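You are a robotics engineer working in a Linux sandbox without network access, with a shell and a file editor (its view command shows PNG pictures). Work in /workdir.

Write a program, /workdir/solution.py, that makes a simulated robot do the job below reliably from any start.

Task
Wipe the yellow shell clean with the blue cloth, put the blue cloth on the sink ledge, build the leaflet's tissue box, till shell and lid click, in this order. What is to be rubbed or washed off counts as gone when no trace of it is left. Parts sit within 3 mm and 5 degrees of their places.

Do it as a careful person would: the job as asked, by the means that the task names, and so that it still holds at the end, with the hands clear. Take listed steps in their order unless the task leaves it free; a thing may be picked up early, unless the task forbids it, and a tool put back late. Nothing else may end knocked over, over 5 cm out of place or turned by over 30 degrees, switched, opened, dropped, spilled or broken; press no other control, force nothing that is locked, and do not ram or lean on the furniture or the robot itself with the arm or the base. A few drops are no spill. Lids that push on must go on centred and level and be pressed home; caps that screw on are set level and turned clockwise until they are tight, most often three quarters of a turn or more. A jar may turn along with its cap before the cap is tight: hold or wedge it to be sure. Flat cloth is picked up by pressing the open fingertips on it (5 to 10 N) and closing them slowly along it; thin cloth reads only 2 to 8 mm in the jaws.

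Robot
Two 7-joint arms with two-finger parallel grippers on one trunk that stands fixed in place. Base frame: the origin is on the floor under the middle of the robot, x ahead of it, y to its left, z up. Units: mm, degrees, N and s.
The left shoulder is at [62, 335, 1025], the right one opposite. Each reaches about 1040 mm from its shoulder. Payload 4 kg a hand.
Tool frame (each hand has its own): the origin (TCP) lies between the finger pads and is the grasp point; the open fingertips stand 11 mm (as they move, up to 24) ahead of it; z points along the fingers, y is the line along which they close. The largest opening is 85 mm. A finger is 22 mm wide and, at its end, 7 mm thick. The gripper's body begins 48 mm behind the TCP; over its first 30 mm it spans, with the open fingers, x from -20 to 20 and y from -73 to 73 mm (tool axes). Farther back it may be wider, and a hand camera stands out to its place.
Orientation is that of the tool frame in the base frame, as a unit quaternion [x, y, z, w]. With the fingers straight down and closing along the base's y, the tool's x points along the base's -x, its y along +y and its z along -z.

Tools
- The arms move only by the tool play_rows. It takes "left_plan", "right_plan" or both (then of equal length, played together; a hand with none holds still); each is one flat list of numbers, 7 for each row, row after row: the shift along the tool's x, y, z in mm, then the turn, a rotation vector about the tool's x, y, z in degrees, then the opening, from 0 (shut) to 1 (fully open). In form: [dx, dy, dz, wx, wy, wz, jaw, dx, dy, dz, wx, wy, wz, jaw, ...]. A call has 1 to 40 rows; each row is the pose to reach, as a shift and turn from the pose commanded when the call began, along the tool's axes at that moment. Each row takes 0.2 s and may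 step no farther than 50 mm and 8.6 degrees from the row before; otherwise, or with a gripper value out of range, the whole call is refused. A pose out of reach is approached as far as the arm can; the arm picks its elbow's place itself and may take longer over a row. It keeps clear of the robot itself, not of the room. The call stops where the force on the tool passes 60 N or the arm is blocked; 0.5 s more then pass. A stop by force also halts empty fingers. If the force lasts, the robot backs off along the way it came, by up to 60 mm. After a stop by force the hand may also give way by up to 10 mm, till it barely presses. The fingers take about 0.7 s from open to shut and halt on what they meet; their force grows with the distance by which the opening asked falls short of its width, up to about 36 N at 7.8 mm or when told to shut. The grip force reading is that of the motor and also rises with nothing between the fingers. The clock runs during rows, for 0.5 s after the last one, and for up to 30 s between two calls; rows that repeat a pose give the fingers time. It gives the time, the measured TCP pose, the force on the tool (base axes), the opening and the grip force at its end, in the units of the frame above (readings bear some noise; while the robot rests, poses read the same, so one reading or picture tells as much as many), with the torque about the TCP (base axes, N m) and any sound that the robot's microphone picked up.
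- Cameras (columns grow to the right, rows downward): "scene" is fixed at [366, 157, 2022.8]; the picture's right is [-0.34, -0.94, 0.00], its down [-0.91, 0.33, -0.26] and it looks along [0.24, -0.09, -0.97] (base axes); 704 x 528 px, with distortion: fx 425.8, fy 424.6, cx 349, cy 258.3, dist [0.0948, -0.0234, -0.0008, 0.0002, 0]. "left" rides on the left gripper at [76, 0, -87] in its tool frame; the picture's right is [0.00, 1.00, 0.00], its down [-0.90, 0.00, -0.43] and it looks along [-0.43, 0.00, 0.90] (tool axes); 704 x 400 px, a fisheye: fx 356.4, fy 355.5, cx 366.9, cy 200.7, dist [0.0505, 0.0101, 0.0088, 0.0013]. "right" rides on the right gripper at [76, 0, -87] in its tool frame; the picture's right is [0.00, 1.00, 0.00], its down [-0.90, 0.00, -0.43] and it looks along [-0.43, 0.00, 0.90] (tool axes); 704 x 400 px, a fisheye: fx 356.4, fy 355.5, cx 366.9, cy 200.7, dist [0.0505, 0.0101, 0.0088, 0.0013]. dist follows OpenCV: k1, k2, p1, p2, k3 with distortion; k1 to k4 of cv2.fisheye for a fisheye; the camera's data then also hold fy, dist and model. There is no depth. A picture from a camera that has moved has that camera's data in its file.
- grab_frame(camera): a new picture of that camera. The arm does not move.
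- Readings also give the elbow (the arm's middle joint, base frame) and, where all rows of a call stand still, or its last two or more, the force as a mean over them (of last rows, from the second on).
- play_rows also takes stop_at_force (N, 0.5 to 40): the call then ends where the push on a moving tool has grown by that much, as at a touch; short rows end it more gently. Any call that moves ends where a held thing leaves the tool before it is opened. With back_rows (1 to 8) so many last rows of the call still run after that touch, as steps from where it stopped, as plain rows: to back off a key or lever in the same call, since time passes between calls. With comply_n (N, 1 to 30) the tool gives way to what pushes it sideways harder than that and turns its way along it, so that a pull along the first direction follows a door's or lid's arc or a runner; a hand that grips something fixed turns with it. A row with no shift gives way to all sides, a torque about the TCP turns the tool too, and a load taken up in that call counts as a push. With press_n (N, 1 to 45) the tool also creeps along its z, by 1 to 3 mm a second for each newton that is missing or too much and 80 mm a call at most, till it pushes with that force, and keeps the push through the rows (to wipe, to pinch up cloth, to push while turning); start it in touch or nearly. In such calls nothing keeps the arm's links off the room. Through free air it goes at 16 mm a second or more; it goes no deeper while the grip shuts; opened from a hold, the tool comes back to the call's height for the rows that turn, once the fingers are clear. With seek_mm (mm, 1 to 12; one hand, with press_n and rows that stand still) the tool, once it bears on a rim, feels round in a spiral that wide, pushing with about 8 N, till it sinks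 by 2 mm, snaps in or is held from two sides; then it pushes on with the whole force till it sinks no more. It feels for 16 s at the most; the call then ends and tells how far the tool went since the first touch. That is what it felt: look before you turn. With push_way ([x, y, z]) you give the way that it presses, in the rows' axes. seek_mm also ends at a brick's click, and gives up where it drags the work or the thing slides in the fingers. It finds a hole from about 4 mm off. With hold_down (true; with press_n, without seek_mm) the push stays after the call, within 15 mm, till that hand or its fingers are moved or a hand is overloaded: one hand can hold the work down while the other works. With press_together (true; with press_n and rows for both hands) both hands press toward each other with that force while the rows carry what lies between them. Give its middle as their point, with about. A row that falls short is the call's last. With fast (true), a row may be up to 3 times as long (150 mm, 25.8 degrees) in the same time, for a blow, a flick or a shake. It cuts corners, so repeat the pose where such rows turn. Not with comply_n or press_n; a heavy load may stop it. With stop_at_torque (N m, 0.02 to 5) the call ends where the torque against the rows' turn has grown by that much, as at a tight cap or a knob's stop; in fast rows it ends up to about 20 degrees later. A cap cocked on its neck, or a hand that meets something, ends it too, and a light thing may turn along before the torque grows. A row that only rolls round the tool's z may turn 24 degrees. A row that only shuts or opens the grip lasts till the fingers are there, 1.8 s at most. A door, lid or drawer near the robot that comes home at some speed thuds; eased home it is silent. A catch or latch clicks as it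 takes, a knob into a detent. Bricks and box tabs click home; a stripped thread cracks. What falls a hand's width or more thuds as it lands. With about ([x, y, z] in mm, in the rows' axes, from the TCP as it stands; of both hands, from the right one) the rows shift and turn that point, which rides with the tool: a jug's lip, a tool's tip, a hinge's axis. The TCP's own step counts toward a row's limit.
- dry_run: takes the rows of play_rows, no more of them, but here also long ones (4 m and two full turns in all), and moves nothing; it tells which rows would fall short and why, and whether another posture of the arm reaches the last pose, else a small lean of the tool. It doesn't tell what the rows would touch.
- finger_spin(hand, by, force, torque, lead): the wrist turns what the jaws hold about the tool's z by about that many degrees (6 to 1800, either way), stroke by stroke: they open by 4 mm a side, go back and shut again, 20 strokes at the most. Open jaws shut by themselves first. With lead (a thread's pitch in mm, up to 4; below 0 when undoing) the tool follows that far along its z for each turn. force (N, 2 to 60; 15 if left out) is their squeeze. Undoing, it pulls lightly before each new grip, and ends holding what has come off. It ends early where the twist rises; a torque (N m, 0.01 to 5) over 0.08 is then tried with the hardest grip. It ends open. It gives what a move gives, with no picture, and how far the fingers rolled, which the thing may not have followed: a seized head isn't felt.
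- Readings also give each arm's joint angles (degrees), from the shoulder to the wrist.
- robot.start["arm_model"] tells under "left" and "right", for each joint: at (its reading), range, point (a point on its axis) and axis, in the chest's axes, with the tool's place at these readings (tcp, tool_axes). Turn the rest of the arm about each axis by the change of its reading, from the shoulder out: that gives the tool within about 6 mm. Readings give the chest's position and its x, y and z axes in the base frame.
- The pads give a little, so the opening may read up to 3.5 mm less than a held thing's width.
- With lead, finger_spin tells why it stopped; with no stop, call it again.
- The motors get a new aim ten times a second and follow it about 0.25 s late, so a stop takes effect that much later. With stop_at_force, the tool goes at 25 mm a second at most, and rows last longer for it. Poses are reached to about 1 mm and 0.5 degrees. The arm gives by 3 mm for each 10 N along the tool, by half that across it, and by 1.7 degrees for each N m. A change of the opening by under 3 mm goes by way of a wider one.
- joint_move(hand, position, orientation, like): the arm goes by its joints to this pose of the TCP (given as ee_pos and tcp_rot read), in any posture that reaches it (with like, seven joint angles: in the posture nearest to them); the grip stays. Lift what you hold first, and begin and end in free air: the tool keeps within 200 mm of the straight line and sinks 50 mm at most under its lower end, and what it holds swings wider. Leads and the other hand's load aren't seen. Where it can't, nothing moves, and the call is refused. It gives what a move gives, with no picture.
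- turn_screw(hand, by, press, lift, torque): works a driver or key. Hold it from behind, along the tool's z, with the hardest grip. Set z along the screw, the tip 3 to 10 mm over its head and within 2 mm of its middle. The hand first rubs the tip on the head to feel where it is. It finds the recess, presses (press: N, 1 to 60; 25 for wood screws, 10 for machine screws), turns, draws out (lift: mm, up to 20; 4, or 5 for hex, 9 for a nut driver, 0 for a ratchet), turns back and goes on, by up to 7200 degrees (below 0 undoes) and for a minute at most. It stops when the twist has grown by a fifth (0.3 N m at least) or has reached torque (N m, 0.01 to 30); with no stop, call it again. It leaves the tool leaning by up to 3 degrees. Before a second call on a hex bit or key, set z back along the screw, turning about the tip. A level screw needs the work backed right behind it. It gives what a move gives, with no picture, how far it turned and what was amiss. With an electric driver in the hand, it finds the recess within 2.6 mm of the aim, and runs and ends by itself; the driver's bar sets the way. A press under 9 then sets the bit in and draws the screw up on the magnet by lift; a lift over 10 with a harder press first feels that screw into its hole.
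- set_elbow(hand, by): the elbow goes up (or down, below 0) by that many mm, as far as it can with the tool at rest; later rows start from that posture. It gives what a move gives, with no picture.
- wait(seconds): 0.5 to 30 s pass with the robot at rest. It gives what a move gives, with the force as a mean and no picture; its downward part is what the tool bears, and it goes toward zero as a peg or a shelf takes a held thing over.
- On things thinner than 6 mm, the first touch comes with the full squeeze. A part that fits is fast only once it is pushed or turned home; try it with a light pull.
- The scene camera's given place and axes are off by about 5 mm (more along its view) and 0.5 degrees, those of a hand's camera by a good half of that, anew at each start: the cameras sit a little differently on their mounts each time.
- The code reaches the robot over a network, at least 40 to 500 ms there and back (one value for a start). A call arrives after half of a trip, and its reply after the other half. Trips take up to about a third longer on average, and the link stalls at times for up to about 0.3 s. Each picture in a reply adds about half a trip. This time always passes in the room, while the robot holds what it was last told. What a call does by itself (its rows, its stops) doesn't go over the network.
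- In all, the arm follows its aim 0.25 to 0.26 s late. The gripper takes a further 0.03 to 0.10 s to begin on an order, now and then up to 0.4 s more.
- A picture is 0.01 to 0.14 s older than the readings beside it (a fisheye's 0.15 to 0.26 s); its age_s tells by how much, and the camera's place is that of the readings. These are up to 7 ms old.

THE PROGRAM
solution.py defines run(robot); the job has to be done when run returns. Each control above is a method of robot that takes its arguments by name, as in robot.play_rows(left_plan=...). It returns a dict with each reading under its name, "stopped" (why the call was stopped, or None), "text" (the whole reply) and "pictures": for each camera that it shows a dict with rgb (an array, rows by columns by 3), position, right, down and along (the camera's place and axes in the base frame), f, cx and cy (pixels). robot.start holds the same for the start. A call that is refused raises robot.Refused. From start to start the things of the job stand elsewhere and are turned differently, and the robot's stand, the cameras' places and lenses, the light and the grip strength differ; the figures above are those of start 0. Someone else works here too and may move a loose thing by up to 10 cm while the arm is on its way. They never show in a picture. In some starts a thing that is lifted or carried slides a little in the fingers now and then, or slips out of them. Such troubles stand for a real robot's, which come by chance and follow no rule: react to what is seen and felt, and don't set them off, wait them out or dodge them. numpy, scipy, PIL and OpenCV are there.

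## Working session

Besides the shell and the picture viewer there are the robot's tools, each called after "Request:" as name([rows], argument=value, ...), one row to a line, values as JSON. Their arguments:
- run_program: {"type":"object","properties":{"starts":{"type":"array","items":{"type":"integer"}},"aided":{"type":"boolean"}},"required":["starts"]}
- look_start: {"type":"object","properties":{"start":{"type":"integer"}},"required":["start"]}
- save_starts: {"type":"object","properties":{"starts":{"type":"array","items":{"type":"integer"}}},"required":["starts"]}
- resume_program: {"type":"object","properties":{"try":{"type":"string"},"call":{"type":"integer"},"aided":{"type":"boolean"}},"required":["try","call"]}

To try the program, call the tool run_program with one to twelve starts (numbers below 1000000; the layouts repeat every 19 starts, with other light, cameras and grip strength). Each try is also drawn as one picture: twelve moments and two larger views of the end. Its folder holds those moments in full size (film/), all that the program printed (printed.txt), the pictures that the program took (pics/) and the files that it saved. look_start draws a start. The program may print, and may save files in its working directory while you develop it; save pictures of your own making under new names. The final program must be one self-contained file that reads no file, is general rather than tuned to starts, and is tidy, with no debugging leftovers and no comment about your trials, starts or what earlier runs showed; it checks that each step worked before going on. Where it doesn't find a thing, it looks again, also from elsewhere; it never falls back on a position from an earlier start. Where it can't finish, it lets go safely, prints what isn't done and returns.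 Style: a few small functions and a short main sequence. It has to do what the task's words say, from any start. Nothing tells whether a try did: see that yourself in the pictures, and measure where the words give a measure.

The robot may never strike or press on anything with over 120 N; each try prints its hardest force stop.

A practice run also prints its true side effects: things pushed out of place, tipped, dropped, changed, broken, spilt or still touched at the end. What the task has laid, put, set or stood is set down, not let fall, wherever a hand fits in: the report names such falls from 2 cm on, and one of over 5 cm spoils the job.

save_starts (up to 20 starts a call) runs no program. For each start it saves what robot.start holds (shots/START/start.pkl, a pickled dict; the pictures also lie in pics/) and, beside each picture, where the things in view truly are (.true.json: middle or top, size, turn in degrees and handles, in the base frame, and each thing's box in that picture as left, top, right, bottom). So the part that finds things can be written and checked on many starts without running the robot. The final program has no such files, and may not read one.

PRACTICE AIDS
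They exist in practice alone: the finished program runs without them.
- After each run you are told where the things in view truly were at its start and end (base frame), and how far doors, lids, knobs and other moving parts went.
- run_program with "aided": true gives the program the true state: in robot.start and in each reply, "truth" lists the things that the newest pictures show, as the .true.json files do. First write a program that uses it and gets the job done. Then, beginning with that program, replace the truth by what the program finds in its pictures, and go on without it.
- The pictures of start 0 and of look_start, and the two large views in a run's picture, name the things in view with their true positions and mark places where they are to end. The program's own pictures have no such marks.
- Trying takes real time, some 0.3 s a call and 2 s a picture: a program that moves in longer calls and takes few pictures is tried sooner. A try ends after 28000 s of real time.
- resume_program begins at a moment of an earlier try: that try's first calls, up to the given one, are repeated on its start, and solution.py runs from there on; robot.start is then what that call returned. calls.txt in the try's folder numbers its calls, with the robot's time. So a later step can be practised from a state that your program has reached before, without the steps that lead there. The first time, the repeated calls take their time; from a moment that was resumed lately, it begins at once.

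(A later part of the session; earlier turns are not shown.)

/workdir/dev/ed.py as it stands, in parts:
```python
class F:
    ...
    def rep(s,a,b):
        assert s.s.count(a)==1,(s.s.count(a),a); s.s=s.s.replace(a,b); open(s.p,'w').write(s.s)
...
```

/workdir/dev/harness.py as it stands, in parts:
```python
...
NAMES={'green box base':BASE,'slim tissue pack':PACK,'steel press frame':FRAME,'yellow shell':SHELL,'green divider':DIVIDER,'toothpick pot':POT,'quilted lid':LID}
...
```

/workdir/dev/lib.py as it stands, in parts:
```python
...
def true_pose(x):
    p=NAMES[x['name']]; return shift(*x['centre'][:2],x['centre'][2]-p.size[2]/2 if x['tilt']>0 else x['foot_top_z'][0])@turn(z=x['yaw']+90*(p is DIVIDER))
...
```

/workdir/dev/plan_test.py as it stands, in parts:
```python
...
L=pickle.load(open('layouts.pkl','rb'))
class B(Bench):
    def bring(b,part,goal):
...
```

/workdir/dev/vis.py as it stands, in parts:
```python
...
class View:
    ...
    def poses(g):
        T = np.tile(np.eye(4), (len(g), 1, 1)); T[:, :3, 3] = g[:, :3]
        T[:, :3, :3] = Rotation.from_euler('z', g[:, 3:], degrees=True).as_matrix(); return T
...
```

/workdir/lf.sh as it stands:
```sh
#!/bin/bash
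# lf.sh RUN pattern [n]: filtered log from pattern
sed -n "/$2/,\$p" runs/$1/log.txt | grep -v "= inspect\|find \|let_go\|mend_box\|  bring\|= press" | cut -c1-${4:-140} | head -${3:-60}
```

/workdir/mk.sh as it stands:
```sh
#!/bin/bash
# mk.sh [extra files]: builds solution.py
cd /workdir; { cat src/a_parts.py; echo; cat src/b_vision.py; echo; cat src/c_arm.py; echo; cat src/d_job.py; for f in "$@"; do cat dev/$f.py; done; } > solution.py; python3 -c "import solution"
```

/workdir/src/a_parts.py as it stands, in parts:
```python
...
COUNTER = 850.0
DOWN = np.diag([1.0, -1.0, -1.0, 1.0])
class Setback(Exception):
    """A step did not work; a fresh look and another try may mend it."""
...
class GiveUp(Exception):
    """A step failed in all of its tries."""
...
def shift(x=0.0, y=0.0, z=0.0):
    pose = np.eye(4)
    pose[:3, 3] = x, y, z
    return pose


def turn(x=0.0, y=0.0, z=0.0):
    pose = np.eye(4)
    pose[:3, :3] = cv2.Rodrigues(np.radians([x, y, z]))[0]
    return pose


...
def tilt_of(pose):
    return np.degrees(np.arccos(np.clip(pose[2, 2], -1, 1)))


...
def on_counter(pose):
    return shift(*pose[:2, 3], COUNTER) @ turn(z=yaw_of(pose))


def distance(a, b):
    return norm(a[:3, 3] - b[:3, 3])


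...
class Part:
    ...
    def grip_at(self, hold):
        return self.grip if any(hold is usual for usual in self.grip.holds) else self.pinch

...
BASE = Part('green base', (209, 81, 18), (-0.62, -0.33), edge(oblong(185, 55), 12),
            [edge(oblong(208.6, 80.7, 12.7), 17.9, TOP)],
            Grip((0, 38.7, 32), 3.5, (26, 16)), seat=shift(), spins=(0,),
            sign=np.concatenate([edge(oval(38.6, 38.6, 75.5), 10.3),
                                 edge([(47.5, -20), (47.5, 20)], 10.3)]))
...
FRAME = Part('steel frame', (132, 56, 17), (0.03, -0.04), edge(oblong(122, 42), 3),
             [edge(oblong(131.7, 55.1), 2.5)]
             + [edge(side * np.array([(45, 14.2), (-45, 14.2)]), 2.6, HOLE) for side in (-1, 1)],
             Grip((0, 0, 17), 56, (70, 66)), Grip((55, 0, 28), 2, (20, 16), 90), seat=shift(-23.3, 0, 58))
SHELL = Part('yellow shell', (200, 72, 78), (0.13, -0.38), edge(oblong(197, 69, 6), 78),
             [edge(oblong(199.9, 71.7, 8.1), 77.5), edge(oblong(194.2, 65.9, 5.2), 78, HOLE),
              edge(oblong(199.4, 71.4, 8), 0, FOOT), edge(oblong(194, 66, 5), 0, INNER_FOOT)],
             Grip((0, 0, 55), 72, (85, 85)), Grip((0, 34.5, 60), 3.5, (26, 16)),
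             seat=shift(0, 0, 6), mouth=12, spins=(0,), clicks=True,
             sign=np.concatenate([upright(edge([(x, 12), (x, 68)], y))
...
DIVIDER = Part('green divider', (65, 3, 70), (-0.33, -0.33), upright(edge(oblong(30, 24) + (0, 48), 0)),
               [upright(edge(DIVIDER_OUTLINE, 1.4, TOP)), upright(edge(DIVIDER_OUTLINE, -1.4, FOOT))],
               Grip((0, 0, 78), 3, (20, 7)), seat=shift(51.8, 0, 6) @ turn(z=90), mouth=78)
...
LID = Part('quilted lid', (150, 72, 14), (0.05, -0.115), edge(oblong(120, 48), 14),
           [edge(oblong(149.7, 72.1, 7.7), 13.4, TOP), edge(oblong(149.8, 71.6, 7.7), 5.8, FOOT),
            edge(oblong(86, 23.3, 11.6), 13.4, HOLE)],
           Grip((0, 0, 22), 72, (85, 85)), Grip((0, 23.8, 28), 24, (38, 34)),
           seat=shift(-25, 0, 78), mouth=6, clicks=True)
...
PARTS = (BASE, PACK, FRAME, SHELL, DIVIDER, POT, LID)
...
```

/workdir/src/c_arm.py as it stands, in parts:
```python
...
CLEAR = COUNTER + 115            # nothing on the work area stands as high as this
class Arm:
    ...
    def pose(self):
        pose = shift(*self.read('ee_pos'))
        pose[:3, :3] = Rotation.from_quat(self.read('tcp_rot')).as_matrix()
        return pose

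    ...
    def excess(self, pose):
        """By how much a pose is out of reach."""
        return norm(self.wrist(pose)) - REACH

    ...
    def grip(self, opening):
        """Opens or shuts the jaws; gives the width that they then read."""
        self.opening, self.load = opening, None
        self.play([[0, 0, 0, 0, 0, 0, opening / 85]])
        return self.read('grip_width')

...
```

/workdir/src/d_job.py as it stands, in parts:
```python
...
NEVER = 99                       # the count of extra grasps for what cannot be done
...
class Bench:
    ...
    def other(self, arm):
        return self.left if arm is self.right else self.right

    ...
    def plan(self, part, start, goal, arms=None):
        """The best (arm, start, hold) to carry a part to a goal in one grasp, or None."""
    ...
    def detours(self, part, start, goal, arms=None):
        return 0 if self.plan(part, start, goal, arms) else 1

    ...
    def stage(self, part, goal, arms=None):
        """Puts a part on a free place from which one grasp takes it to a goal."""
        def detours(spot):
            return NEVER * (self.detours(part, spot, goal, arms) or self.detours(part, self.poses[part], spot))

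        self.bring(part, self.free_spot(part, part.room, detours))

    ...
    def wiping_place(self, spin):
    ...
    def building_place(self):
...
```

```bash
cd /workdir; ./lf.sh 028_start15 "FLIPPED" 30 150; echo; ./lf.sh 028_start12 "FLIPPED" 70 150; cat dev/plan_test.py | head -70
```

```text
 376.9 #204   FLIPPED 180
 376.9 #204   !! Setback fit_in it slipped out of the fingers w [85.1, 85.3]
 376.9 #204   = seated False ag 0.87 true off seat [ -96.7 -209.   -57.5] yaw -45 tilt 180
 390.8 #211    = spot frame 1 err [ 0.  -0.2 15.4] yaw 0.2 tilt 0.0/180 ag [0.91]
 390.8 #211  fit_in frame 1
 400.3 #217     = seated True ag 0.96 true off seat [-0.7 -1.   0. ] yaw 0 tilt 0
 400.3 #217   stage frame (413,120,908|90) 
 413.6 #223      = locate frame err [-0.2  0.2 14.1] yaw 0.5 tilt 0.0/180 ag [0.83, 0.85]
 413.6 #223     hand_over frame (622,23,850|45)
 432.0 #235       = locate frame_ derr [ 0.1  0.1 -0.6] (622,23,850|-134) tilt 0.0/180 ag [0.78, 0.8]
 449.2 #246       = grasp L w 55.7 lean 0
 450.9 #247         ~MOVED frame [622.0, 23.0, 859.0] -> [622.0, 23.0, 886.0] yaw -135.0 -135.0 tilt 180 tcp [594.  -6. 907.]
 455.8 #248         ~MOVED frame [622.0, 23.0, 886.0] -> [558.0, 10.0, 1082.0] yaw -135.0 166.0 tilt 90 tcp [ 558.   31. 1122.]
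 457.2 #250       = check_hold derr [ 0.4  1.  -0.4] (558,1,1082|-91) tilt 89.3/90 ag 0.81
 481.8 #264       = grasp R w 55.8 lean 91
 494.4 #271      = check_hold err [ 1.  -0.4  1.7] yaw 0.3 tilt 7.3/8 ag 0.75
 505.1 #273      = feel touch (622,23,870|45) short 17.7 F [0.1 0.1 0.9]
 533.2 #289    = locate frame err [-0.2  0.4  1. ] yaw -0.3 tilt 0.0/0 ag [0.87, 0.62]
 546.0 #298    = grasp L w 55.8 lean 0
 556.7 #303    = check_hold err [-0.6 -0.4  1.6] yaw -0.3 tilt 0.5/0 ag 0.8
 570.4 #312    = feel touch (413,119,928|-90) short 4.6 F [-0.2 -1.2  0.5]
 570.4 #312    = insert true off seat [-0.7  0.   0. ] yaw 0 tilt 0
 586.1 #326    = seated True ag 0.83 true off seat [-0.7  0.   0. ] yaw 0 tilt 0
 586.1 #326  fit_in shell 0
 602.6 #338    = locate shell err [-0.1  0.3  0.2] yaw 0.0 tilt 0.0/0 ag [0.78, 0.77]
 622.1 #351    = grasp L w 72.1 lean 0
 628.4 #355    = check_hold err [-0.2  0.2  1.2] yaw 0.5 tilt 0.4/0 ag 0.85
 637.5 #359      ~ heard: snap
 637.5 #359    = feel touch (413,143,912|-90) short 4.0 F [-0.6 -0.8  0.4]
 637.5 #359    = insert true off seat [0. 0. 0.] yaw 0 tilt 0
 641.0 #362    = seated True ag 0.85 true off seat [0. 0. 0.] yaw 0 tilt 0
 641.0 #362  fit_in divider 0
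 659.1 #374    = locate divider err [0.2 0.2 0.9] yaw 0.2 tilt 0.0/0 ag [0.87, 0.87]
 677.0 #387    = grasp L w 2.8 lean 0
 682.2 #390    = check_hold err [-0.1  0.6  1. ] yaw -0.3 tilt 0.0/0 ag 0.87
 696.3 #398    = insert true off seat [ 1.  -0.2 15. ] yaw 0 tilt 0
 697.6 #399      ~MOVED divider [412.0, 195.0, 906.0] -> [413.0, 195.0, 891.0] yaw -90.0 -90.0 tilt 0 tcp [413. 195. 950.]
 713.8 #410    = feel touch (413,200,950|-90) short 5.6 F [ 0.  -0.1  0.6]
 718.3 #413    = height_of -0.5
 718.3 #413    = seated True ag 0.8 true off seat [ 0.  -0.2  0. ] yaw 0 tilt 0
 718.3 #413  fit_in lid 0
 735.4 #425    = locate lid err [0.1 0.2 1.1] yaw 0.0 tilt 0.0/0 ag [0.89, 0.88]
 753.3 #438    = grasp L w 71.9 lean 0
 762.7 #443    = check_hold err [-0.5  0.1  1.6] yaw -0.3 tilt 0.3/0 ag 0.74
 770.2 #445    = feel touch (533,-37,873|60) short 13.0 F [1.  0.1 0.1]
 773.2 #448   FLIP lid
 773.2 #448    hand_over lid (532,-37,850|-120)
 799.2 #461      = locate lid_ derr [-0.2  0.5  6.7] (533,-37,857|60) tilt 0.0/0 ag [0.9, 0.83]
 820.2 #476      = grasp R w 71.8 lean 0
 822.0 #477        ~MOVED lid [533.0, -38.0, 857.0] -> [533.0, -38.0, 886.0] yaw -120.0 -120.0 tilt 0 tcp [553.  -3. 902.]
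 826.6 #478        ~MOVED lid [533.0, -38.0, 886.0] -> [558.0, 0.0, 1080.0] yaw -120.0 -138.0 tilt 90 tcp [ 558.  -17. 1120.]
 828.0 #480      = check_hold derr [ 0.5 -7.   1.2] (557,-0,1081|90) tilt 89.3/90 ag 0.8
 842.2 #486      = grasp L w 72.0 lean 90
 858.2 #493     = check_hold err [ 0.3 -0.3 -4.4] yaw -0.4 tilt 0.5/180 ag 0.81
 869.4 #495     = feel touch (533,-36,866|-121) short 7.2 F [-1.1 -0.1  1.4]
 872.4 #498   FLIPPED 180
 872.4 #498   !! Setback fit_in it slipped out of the fingers w [85.2, 85.3]
 872.4 #498   = seated False ag 0.81 true off seat [-155. -119.  -78.] yaw -30 tilt 180
 885.5 #505    = spot lid 1 err [-0.   0.1 -4.3] yaw -0.4 tilt 0.0/180 ag [0.97]
 885.5 #505  fit_in lid 1
 908.6 #517    = locate lid err [-0.6  0.2 -4.6] yaw -0.2 tilt 0.0/180 ag [0.92, 0.91]
 908.6 #517   stage lid (412,118,928|90) 
 908.6 #517     hand_over lid (532,-37,850|60)
 929.7 #529       = locate lid_ derr [0.5 0.3 1. ] (533,-37,851|60) tilt 0.0/180 ag [0.91, 0.9]
 946.6 #541       = grasp R w 72.0 lean 0
 948.2 #542         ~MOVED lid [532.0, -37.0, 857.0] -> [532.0, -37.0, 885.0] yaw -120.0 -120.0 tilt 180 tcp [553.  -2. 896.]
 953.0 #543         ~MOVED lid [532.0, -37.0, 885.0] -> [558.0, -7.0, 1082.0] yaw -120.0 -172.0 tilt 90 tcp [ 558.  -18. 1122.]
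 954.4 #545       = check_hold derr [-0.6 -0.8  0. ] (557,-1,1082|90) tilt 89.7/90 ag 0.86
 977.3 #558       = grasp L w 71.9 lean 90
 993.2 #565      = check_hold err [-0.5  0.1  0.1] yaw 0.2 tilt 0.1/0 ag 0.78
from lib import *
import lay
exec(open('/workdir/src/c_arm.py').read()+open('/workdir/src/d_job.py').read())
class Rb: start=pickle.load(open('/workdir/shots/0/start.pkl','rb'))
L=pickle.load(open('layouts.pkl','rb'))
class B(Bench):
    def bring(b,part,goal):
        start=b.poses[part]; plan=b.plan(part,start,goal)
        if plan is None:
            b.log.append('FERRY'); b.bring(part,b.free_spot(part,part.room,lambda s:NEVER*(b.detours(part,s,goal) or b.detours(part,start,s)))); plan=b.plan(part,b.poses[part],goal)
        arm,pose,hold=plan; pick=arm.leaned(pose@hold); lean=np.degrees(np.arccos(min(1,-pick[2,2])))
        b.poses[part]=pose
        if b.make_room(part,hold): b.log.append('ROOM'); return b.bring(part,goal)
        c=clearance(hand_room(part,hold),pick,b.others(part))
        if part is SHELL and hold[1,3]: b.log.append('WALL')
        b.log.append(part.name.split()[-1][:2]+arm.side[0].upper()+('%d'%lean if lean>1 else '')+('!%d%s'%(c,[q.name for q in b.crowd(part,pose,hold)]) if c<3 else '')); b.poses[part]=goal
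def draw2(im,b):
    im=im//3
    for n,p in NAMES.items(): cv2.polylines(im,[lay.px(apply(b.poses[p],np.array([(a*p.size[0]/2,c*p.size[1]/2,0) for a,c in((1,1),(1,-1),(-1,-1),(-1,1))])))],True,lay.COL[n],1,cv2.LINE_AA)
    return im
if __name__=='__main__':
  ims=[]
  for i,T in L.items():
    t0=time.time(); b=B(Rb); b.poses={NAMES[n]:true_pose(x) for n,x in T.items() if n in NAMES}
    b.low=np.array(T['blue cloth']['centre'][:2])+(-57,125); b.high=np.array([b.low[0]+420,b.poses[DIVIDER][1,3]-60]); log=b.log=[]; b.homes=dict(b.poses)
    try:
        f=b.wiping_place(np.eye(4)); log.append('W%d,%d,%d c%d p%d'%(*f[:2,3],yaw_of(f),clearance(WIPE_ROOM,f,b.others(SHELL)),tilt_of(b.pinch(f)@DOWN))); b.bring(SHELL,f); log.append('|')
        box=b.building_place()
        if box is not b.poses[BASE]:
            log.append('B%d,%d,%d c%d'%(*box[:2,3],yaw_of(box),clearance(BUILD_ROOM,box,b.others(BASE)))); b.bring(BASE,box)
        b.built.append(BASE); log.append('|'); ims.append(draw2(lay.canvas(T,str(i)),b))
        for p in PARTS[1:]: b.bring(p,box@p.seat); b.built.append(p)
    except GiveUp as e: log.append(str(e))
    print(i,' '.join(log),'%.0fs'%(time.time()-t0))
  tile(ims,4)
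```

```bash
cd /workdir; ./lf.sh 028_start15 "FLIP" 50 150; echo; ./lf.sh 028_start10 "FLIP frame" 22 150
```

```text
 332.5 #183   FLIP frame
 332.5 #183    hand_over frame (510,99,850|165)
 351.1 #195      = locate frame_ derr [ -0.4  -0.7 -12.4] (511,99,837|165) tilt 0.0/0 ag [0.84, 0.67]
 365.5 #205      = grasp L w 56.2 lean 0
 367.2 #206        ~MOVED frame [511.0, 98.0, 859.0] -> [510.0, 99.0, 884.0] yaw 164.0 164.0 tilt 0 tcp [471. 110. 895.]
 372.6 #207        ~MOVED frame [510.0, 99.0, 884.0] -> [531.0, -28.0, 868.0] yaw 164.0 154.0 tilt 171 tcp [ 548.   45. 1111.]
 372.6 #207        ~stop stopped in row 24 (left hand): the held thing left the tool; the commanded pose is now the measured one
 372.6 #207     !! Setback hand_over it slipped out of the fingers w [0.0, 85.6]
 376.6 #210   = seated False ag 0.67 true off seat [ 79.  -74.1 -48.5] yaw 40 tilt 171
 387.5 #217    = spot shell 1 err [ 0.5 -0.5  0.4] yaw 0.3 tilt 0.0/0 ag [0.86]
 398.0 #223    = spot pot 1 err [-1.1 -1.2  0.3] yaw 0.0 tilt 0.0/0 ag [0.32]
 418.0 #230    = spot frame 1 err [-0.3  0.2 14.6] yaw 0.5 tilt 8.7/171 ag [0.87]
 418.0 #230  fit_in frame 2
 427.1 #236     = seated True ag 0.82 true off seat [-1.9  2.5  0. ] yaw 1 tilt 0
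 427.1 #236   stage frame (495,-131,908|114) 
 444.4 #243      = locate frame err [-1.1  0.1 14.6] yaw 0.1 tilt 9.4/171 ag [0.74, 0.81]
 454.4 #250      = grasp R w 0.0 lean 9
 456.0 #251        ~SLID frame [-0.5  5.1 27.6] tilt 171 tcp (487,-6,939|64) w 0.0
 456.0 #251     !! Setback bring it slipped out of the fingers w [85.3, 0.0]
 460.2 #254   = seated False ag 0.81 true off seat [ 79.  -74.1 -48.5] yaw 40 tilt 171
 468.0 #260    = spot frame 1 err [-0.5  0.2 14.2] yaw 0.4 tilt 8.9/171 ag [0.88]
 468.0 #260  fit_in frame 3
 478.1 #266     = seated False ag 0.94 true off seat [-1.9  2.5  0. ] yaw 1 tilt 0
 488.2 #272      = spot pack 1 err [ 0.4 -0.1  1.9] yaw 0.4 tilt 0.0/0 ag [0.76]
 488.2 #272    fit_in pack 1
 513.6 #285      = locate pack err [0.4 0.3 1.1] yaw 0.3 tilt 0.0/0 ag [0.94, 0.87]
 537.7 #301      = grasp L w 57.4 lean 0
 542.5 #305      = check_hold err [0.6 0.5 1.1] yaw -0.2 tilt 0.4/0 ag 0.87
 559.2 #314      = feel touch (496,-129,896|-66) short 4.5 F [ 0.1 -0.6  0.7]
 559.2 #314      = insert true off seat [ 1. -1.  0.] yaw 0 tilt 0
 569.0 #323      = seated True ag 0.9 true off seat [ 1. -1.  0.] yaw 0 tilt 0
 569.0 #323   stage frame (495,-130,908|114) 
 586.5 #330      = locate frame err [-1.4  0.  14.5] yaw 0.2 tilt 9.3/171 ag [0.73, 0.85]
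 602.5 #341      = grasp R w 0.0 lean 9
 604.2 #342        ~SLID frame [-0.3  4.8 28.2] tilt 171 tcp (488,-6,939|64) w 0.0
 604.2 #342     !! Setback bring it slipped out of the fingers w [84.8, 0.0]
 608.6 #345   = seated False ag 0.85 true off seat [ 79.  -74.1 -48.5] yaw 40 tilt 171
 617.5 #351    = spot shell 1 err [ 0.5 -0.5  0.4] yaw 0.3 tilt 0.0/0 ag [0.85]
 629.0 #357    = spot pot 1 err [-1.8 -1.9  0.4] yaw 0.0 tilt 0.0/0 ag [0.34]
 645.2 #363    = spot frame 1 err [-0.6 -0.3 15.1] yaw 0.3 tilt 9.2/171 ag [0.84]
 645.2 #363  fit_in frame 4
 656.1 #369     = seated True ag 0.96 true off seat [ 1. -1.  0.] yaw 0 tilt 0
 656.1 #369   stage frame (496,-130,908|114) 
 669.7 #375      = locate frame err [-1.2 -0.1 14.3] yaw 0.0 tilt 9.5/171 ag [0.7, 0.79]
 684.4 #385      = grasp R w 0.0 lean 10
 686.2 #386        ~SLID frame [-0.3  5.5 29.3] tilt 171 tcp (487,-6,940|64) w 0.0
 686.2 #386     !! Setback bring it slipped out of the fingers w [84.8, 0.0]
 690.3 #389   = seated False ag 0.79 true off seat [ 79.  -74.1 -48.5] yaw 40 tilt 171
 697.8 #395    = spot frame 1 err [-0.7 -0.  14.3] yaw 0.4 tilt 8.9/171 ag [0.88]
 697.8 #395  fit_in frame 5

 408.0 #187   FLIP frame
 408.0 #187    hand_over frame (645,123,850|150)
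 408.0 #187     stage frame_ (655,0,1082|90) [R]
 422.4 #193        = locate frame_ derr [  0.2   0.6 -12.5] (645,122,837|150) tilt 0.0/0 ag [0.9, 0.66]
 440.3 #203        = grasp L w 56.4 lean 0
 442.2 #204          ~MOVED frame [646.0, 123.0, 859.0] -> [645.0, 122.0, 882.0] yaw 150.0 150.0 tilt 0 tcp [611. 142. 893.]
 444.6 #205          ~MOVED frame [645.0, 122.0, 882.0] -> [613.0, 140.0, 996.0] yaw 150.0 150.0 tilt 0 tcp [ 579.  161. 1008.]
 446.4 #207        = check_hold derr [  0.2   0.7 -14.3] (613,141,973|150) tilt 0.0/0 ag 0.75
 451.7 #208          ~MOVED frame [613.0, 140.0, 996.0] -> [616.0, 136.0, 905.0] yaw 150.0 150.0 tilt 0 tcp [582. 157. 916.]
 455.2 #209          ~MOVED frame [616.0, 136.0, 905.0] -> [613.0, 137.0, 861.0] yaw 150.0 150.0 tilt 0 tcp [579. 158. 872.]
 456.5 #210          ~MOVED frame [613.0, 137.0, 861.0] -> [614.0, 138.0, 858.0] yaw 150.0 150.0 tilt 0 tcp [579. 158. 873.]
 488.1 #225      = locate frame_ derr [  0.2  -0.2 -12.9] (614,138,837|150) tilt 0.0/0 ag [0.88, 0.71]
 517.1 #241        ~MOVED frame [614.0, 138.0, 858.0] -> [632.0, 158.0, 859.0] yaw 150.0 149.0 tilt 0 tcp [586. 156. 877.]
 517.1 #241     !! Setback grasp the grasp missed w [85.3, 0.0]
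 523.8 #244   = seated False ag 0.71 true off seat [  45.4 -166.2  -58. ] yaw -1 tilt 0
 540.3 #251    = spot frame 1 err [ 0.4 -0.   1.6] yaw 0.4 tilt 0.0/0 ag [0.89]
 540.3 #251  fit_in frame 1
 551.2 #257     = seated True ag 0.87 true off seat [-0.   0.4  0. ] yaw -1 tilt 0
 573.9 #269    = locate frame err [-0.1 -0.5  1.4] yaw 0.5 tilt 0.0/0 ag [0.91, 0.72]
 602.5 #285    = grasp L w 56.1 lean 0
 610.5 #290    = check_hold err [-0.4  0.2  1.4] yaw 0.2 tilt 0.4/0 ag 0.7
 627.6 #299    = feel touch (590,-10,928|-30) short 4.6 F [0.4 0.2 0.9]
```

```bash
cd /workdir/dev; cat > p29.py <<'E'
from ed import F
d=F('d')
d.rep("""            if part.lift and tilt_of(pose) < 3 and abs(pose[2, 3] - COUNTER - part.lift) < 2.8:
                self.poses[part.twin] = on_counter(pose)
""","""            if self.upside_down(part, pose):
                self.poses[part.twin] = pose @ shift(z=-part.lift)
""")
d.rep("""    def fetch(self, part, goal, arms=None):
""","""    def upside_down(self, part, pose):
        \"\"\"Whether a flat part lies at its twin's height, or the frame's tab was missed at this pose.\"\"\"
        if part is FRAME and any(distance(pose, miss) < 5 for miss in self.misses):
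            return True
        return part.lift and tilt_of(pose) < 3 and abs(pose[2, 3] - COUNTER - part.lift) < 2.8

    def fetch(self, part, goal, arms=None):
""")
d.rep("""        if not -2.5 < arm.grip(0) - part.grip_at(hold).width < 2.5 + 40 * askew:
            raise Setback('the grasp missed')
""","""        width = part.grip_at(hold).width
        if not max(width - 2.5, 1) < arm.grip(0) < width + 2.5 + 40 * askew:
            self.misses = [pose] if part.grip_at(hold) is FRAME.pinch else []
            raise Setback('the grasp missed')
        self.misses = []
""")
d.rep("self.poses, self.homes, self.built = {}, {}, []","self.poses, self.homes, self.built, self.misses = {}, {}, [], []")
E
python3 p29.py; cat ed.py; cat > stage_test.py <<'E'
from plan_test import *
import multiprocessing as mp
def one(i):
    T=L[i]; out=[]
    t0=time.time(); b=B(Rb); b.poses={NAMES[n]:true_pose(x) for n,x in T.items() if n in NAMES}
    b.low=np.array(T['blue cloth']['centre'][:2])+(-57,125); b.high=np.array([b.low[0]+420,b.poses[DIVIDER][1,3]-60]); log=b.log=[]; b.homes=dict(b.poses)
    f=b.wiping_place(np.eye(4)); b.bring(SHELL,f)
    box=b.building_place()
    if box is not b.poses[BASE]: b.bring(BASE,box)
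    b.built.append(BASE)
    for p in PARTS[1:]:
        if p in (FRAME,LID,SHELL):
            keep=dict(b.poses); b.log=[]
            b.poses[p]=box@p.seat@shift(8,5,6)@turn(z=10)
            try: b.stage(p,box@p.seat); s=b.poses[p]; b.bring(p,box@p.seat); out.append(' '.join(b.log))
            except GiveUp as e: out.append('** '+str(e))
            if p is not SHELL:
                b.poses=dict(keep); b.log=[]
                # flipped part lying on the spot: hand-over plan
                meet=lambda g:(shift(min(b.low[0] + 220, 690), 0, CLEAR + 1.3 * 90) @ turn(x=-90 * g.sign) @ turn(z=-90 * g.sign))
                b.poses[p]=s; b.poses[p.twin]=s
                givers=sorted(b.arms,key=lambda a:a.excess(s@DOWN)); plans=[b.plan(p,s,s,[b.other(g)]) for g in givers]
                g=b.other((plans[0] or plans[1])[0])
                if not b.plan(p.twin,s,meet(g),[g]):
                    try: b.stage(p.twin,meet(g),[g]); out.append('(st)')
                    except GiveUp as e: out.append('** flip '+str(e))
            b.poses=keep
        b.bring(p,box@p.seat); b.built.append(p)
    return '%d %s'%(i,' | '.join(out))
if __name__=='__main__':
    with mp.Pool(4) as P_:
        for r in P_.imap(one,list(L)): print(r,flush=True)
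E
nproc; timeout 550 python3 stage_test.py
```

```text
class F:
    def __init__(s,n): s.p='/workdir/src/'+{'a':'a_parts','b':'b_vision','c':'c_arm','d':'d_job'}.get(n,n)+'.py'; s.s=open(s.p).read()
    def rep(s,a,b):
        assert s.s.count(a)==1,(s.s.count(a),a); s.s=s.s.replace(a,b); open(s.p,'w').write(s.s)
    def cut(s,a,b,new):
        assert s.s.count(a)==1,(s.s.count(a),a); i=s.s.index(a); j=s.s.index(b,i) if b else len(s.s); s.s=s.s[:i]+new+s.s[j:]; open(s.p,'w').write(s.s)
2
0 frL frL | WALL shL!-6['tissue pack', 'steel frame'] shL | liL liLmultiprocessing.pool.RemoteTraceback: 
"""
Traceback (most recent call last):
  File "/workdir/dev/stage_test.py", line 23, in one
    g=b.other((plans[0] or plans[1])[0])
              ~~~~~~~~~~~~~~~~~~~~~~^^^
TypeError: 'NoneType' object is not subscriptable
"""

The above exception was the direct cause of the following exception:

Traceback (most recent call last):
  File "/workdir/dev/stage_test.py", line 32, in <module>
    for r in P_.imap(one,list(L)): print(r,flush=True)
             ~~~~~~~^^^^^^^^^^^^^
TypeError: 'NoneType' object is not subscriptable
```

```bash
cd /workdir/dev; cat > p30.py <<'E'
from ed import F
d=F('d')
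d.rep("""        def detours(spot):
            return NEVER * (self.detours(part, spot, goal, arms) or self.detours(part, self.poses[part], spot))
""","""        def detours(spot):
            start = spot if self.has_fallen(part) else self.poses[part]
            return NEVER * (self.detours(part, spot, goal, arms) or self.detours(part, start, spot))
""")
d.rep("start, fallen = self.poses[part], part.tipping is None and part.twin in self.poses","start, fallen = self.poses[part], self.has_fallen(part)")
d.rep("""    def crowd(self, part, pose, hold):
""","""    def has_fallen(self, part):
        return part.tipping is None and part.twin in self.poses

    def crowd(self, part, pose, hold):
""")
E
python3 p30.py; cat > stage_test.py <<'E'
from plan_test import *
import multiprocessing as mp
class C(B):
    def bring(b,part,goal):
        if b.has_fallen(part):
            f=part.twin; givers=sorted(b.arms,key=lambda a:a.excess(b.poses[f]@DOWN)); plans=[b.plan(part,goal,goal,[b.other(g)]) for g in givers]
            if not any(plans): raise GiveUp('out of reach')
            g=b.other((plans[0] or plans[1])[0]); lean=tilt_of(f.tipping)/2
            m=shift(min(b.low[0] + 220, 690), 0, CLEAR + 1.3 * lean) @ turn(x=-lean * g.sign) @ turn(z=-90 * g.sign)
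            if not b.plan(f,b.poses[f],m,[g]): b.log.append('(st)'); b.stage(f,m,[g])
            del b.poses[f]; b.poses[part]=goal; b.log.append('HO'); return
        B.bring(b,part,goal)
def one(i):
    T=L[i]; out=[]
    t0=time.time(); b=C(Rb); b.poses={NAMES[n]:true_pose(x) for n,x in T.items() if n in NAMES}
    b.low=np.array(T['blue cloth']['centre'][:2])+(-57,125); b.high=np.array([b.low[0]+420,b.poses[DIVIDER][1,3]-60]); log=b.log=[]; b.homes=dict(b.poses)
    f=b.wiping_place(np.eye(4)); b.bring(SHELL,f)
    box=b.building_place()
    if box is not b.poses[BASE]: b.bring(BASE,box)
    b.built.append(BASE)
    for p in PARTS[1:]:
        if p in (FRAME,LID):
            keep=dict(b.poses); b.log=[]; s=None
            b.poses[p]=box@p.seat@shift(8,5,6)@turn(z=10)
            try: b.stage(p,box@p.seat); s=b.poses[p]; b.bring(p,box@p.seat); out.append(' '.join(b.log))
            except GiveUp as e: out.append('** '+str(e))
            if s is not None:
                b.poses=dict(keep); b.log=[]
                b.poses[p]=shift(z=p.lift)@s; b.poses[p.twin]=s
                try: b.stage(p,box@p.seat); out.append(' '.join(b.log))
                except GiveUp as e: out.append('** flip '+str(e))
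            b.poses=keep
        b.bring(p,box@p.seat); b.built.append(p)
    return '%d %s'%(i,' | '.join(out))
if __name__=='__main__':
    with mp.Pool(2) as P_:
        for r in P_.imap(one,list(L)): print(r,flush=True)
E
timeout 550 python3 stage_test.py
```

```text
0 frL frL | HO | liL liL | HO
1 frR frR5 | HO | liL liL | HO
2 frL frR1 | HO | liR liR | HO
3 frL frR | (st) frL HO | liL liL | HO
4 frR frL | HO | liL liL | HO
5 frR frR | HO | liR liR | HO
6 frL frL7 | HO | liR liR | (st) liR HO
7 frL frL | HO | liL liR | HO
8 frR frR | (st) frR HO | liR liR | (st) liR HO
9 frR frL | HO | liL liL | HO
10 frL frL | HO | liL liL | (st) liL HO
11 frL frL | HO | liL liL | HO
12 frL frR | HO | liL liL | HO
13 frL frL | (st) frL HO | liL liL | (st) liL HO
14 frL frL | HO | liR liR | HO
15 frL frL | (st) frL HO | liL liL | HO
16 frL frL | HO | liL liL | HO
17 frL frL | (st) frL HO | liL liL | (st) liL HO
18 frL frL | HO | liR liL | HO
```

```bash
cd /workdir; ./mk.sh; awk 'length>108{print FILENAME": "FNR": "length}' src/*.py; python3 -m pyflakes solution.py 2>&1 | head; wc solution.py; cp -r src src_029; ./mk.sh harness
```

```text
src/a_parts.py: 188: 112
src/d_job.py: 251: 112
src/d_job.py: 430: 112
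src/d_job.py: 686: 109
python3.13: No module named pyflakes
 1369  7817 64682 solution.py
```

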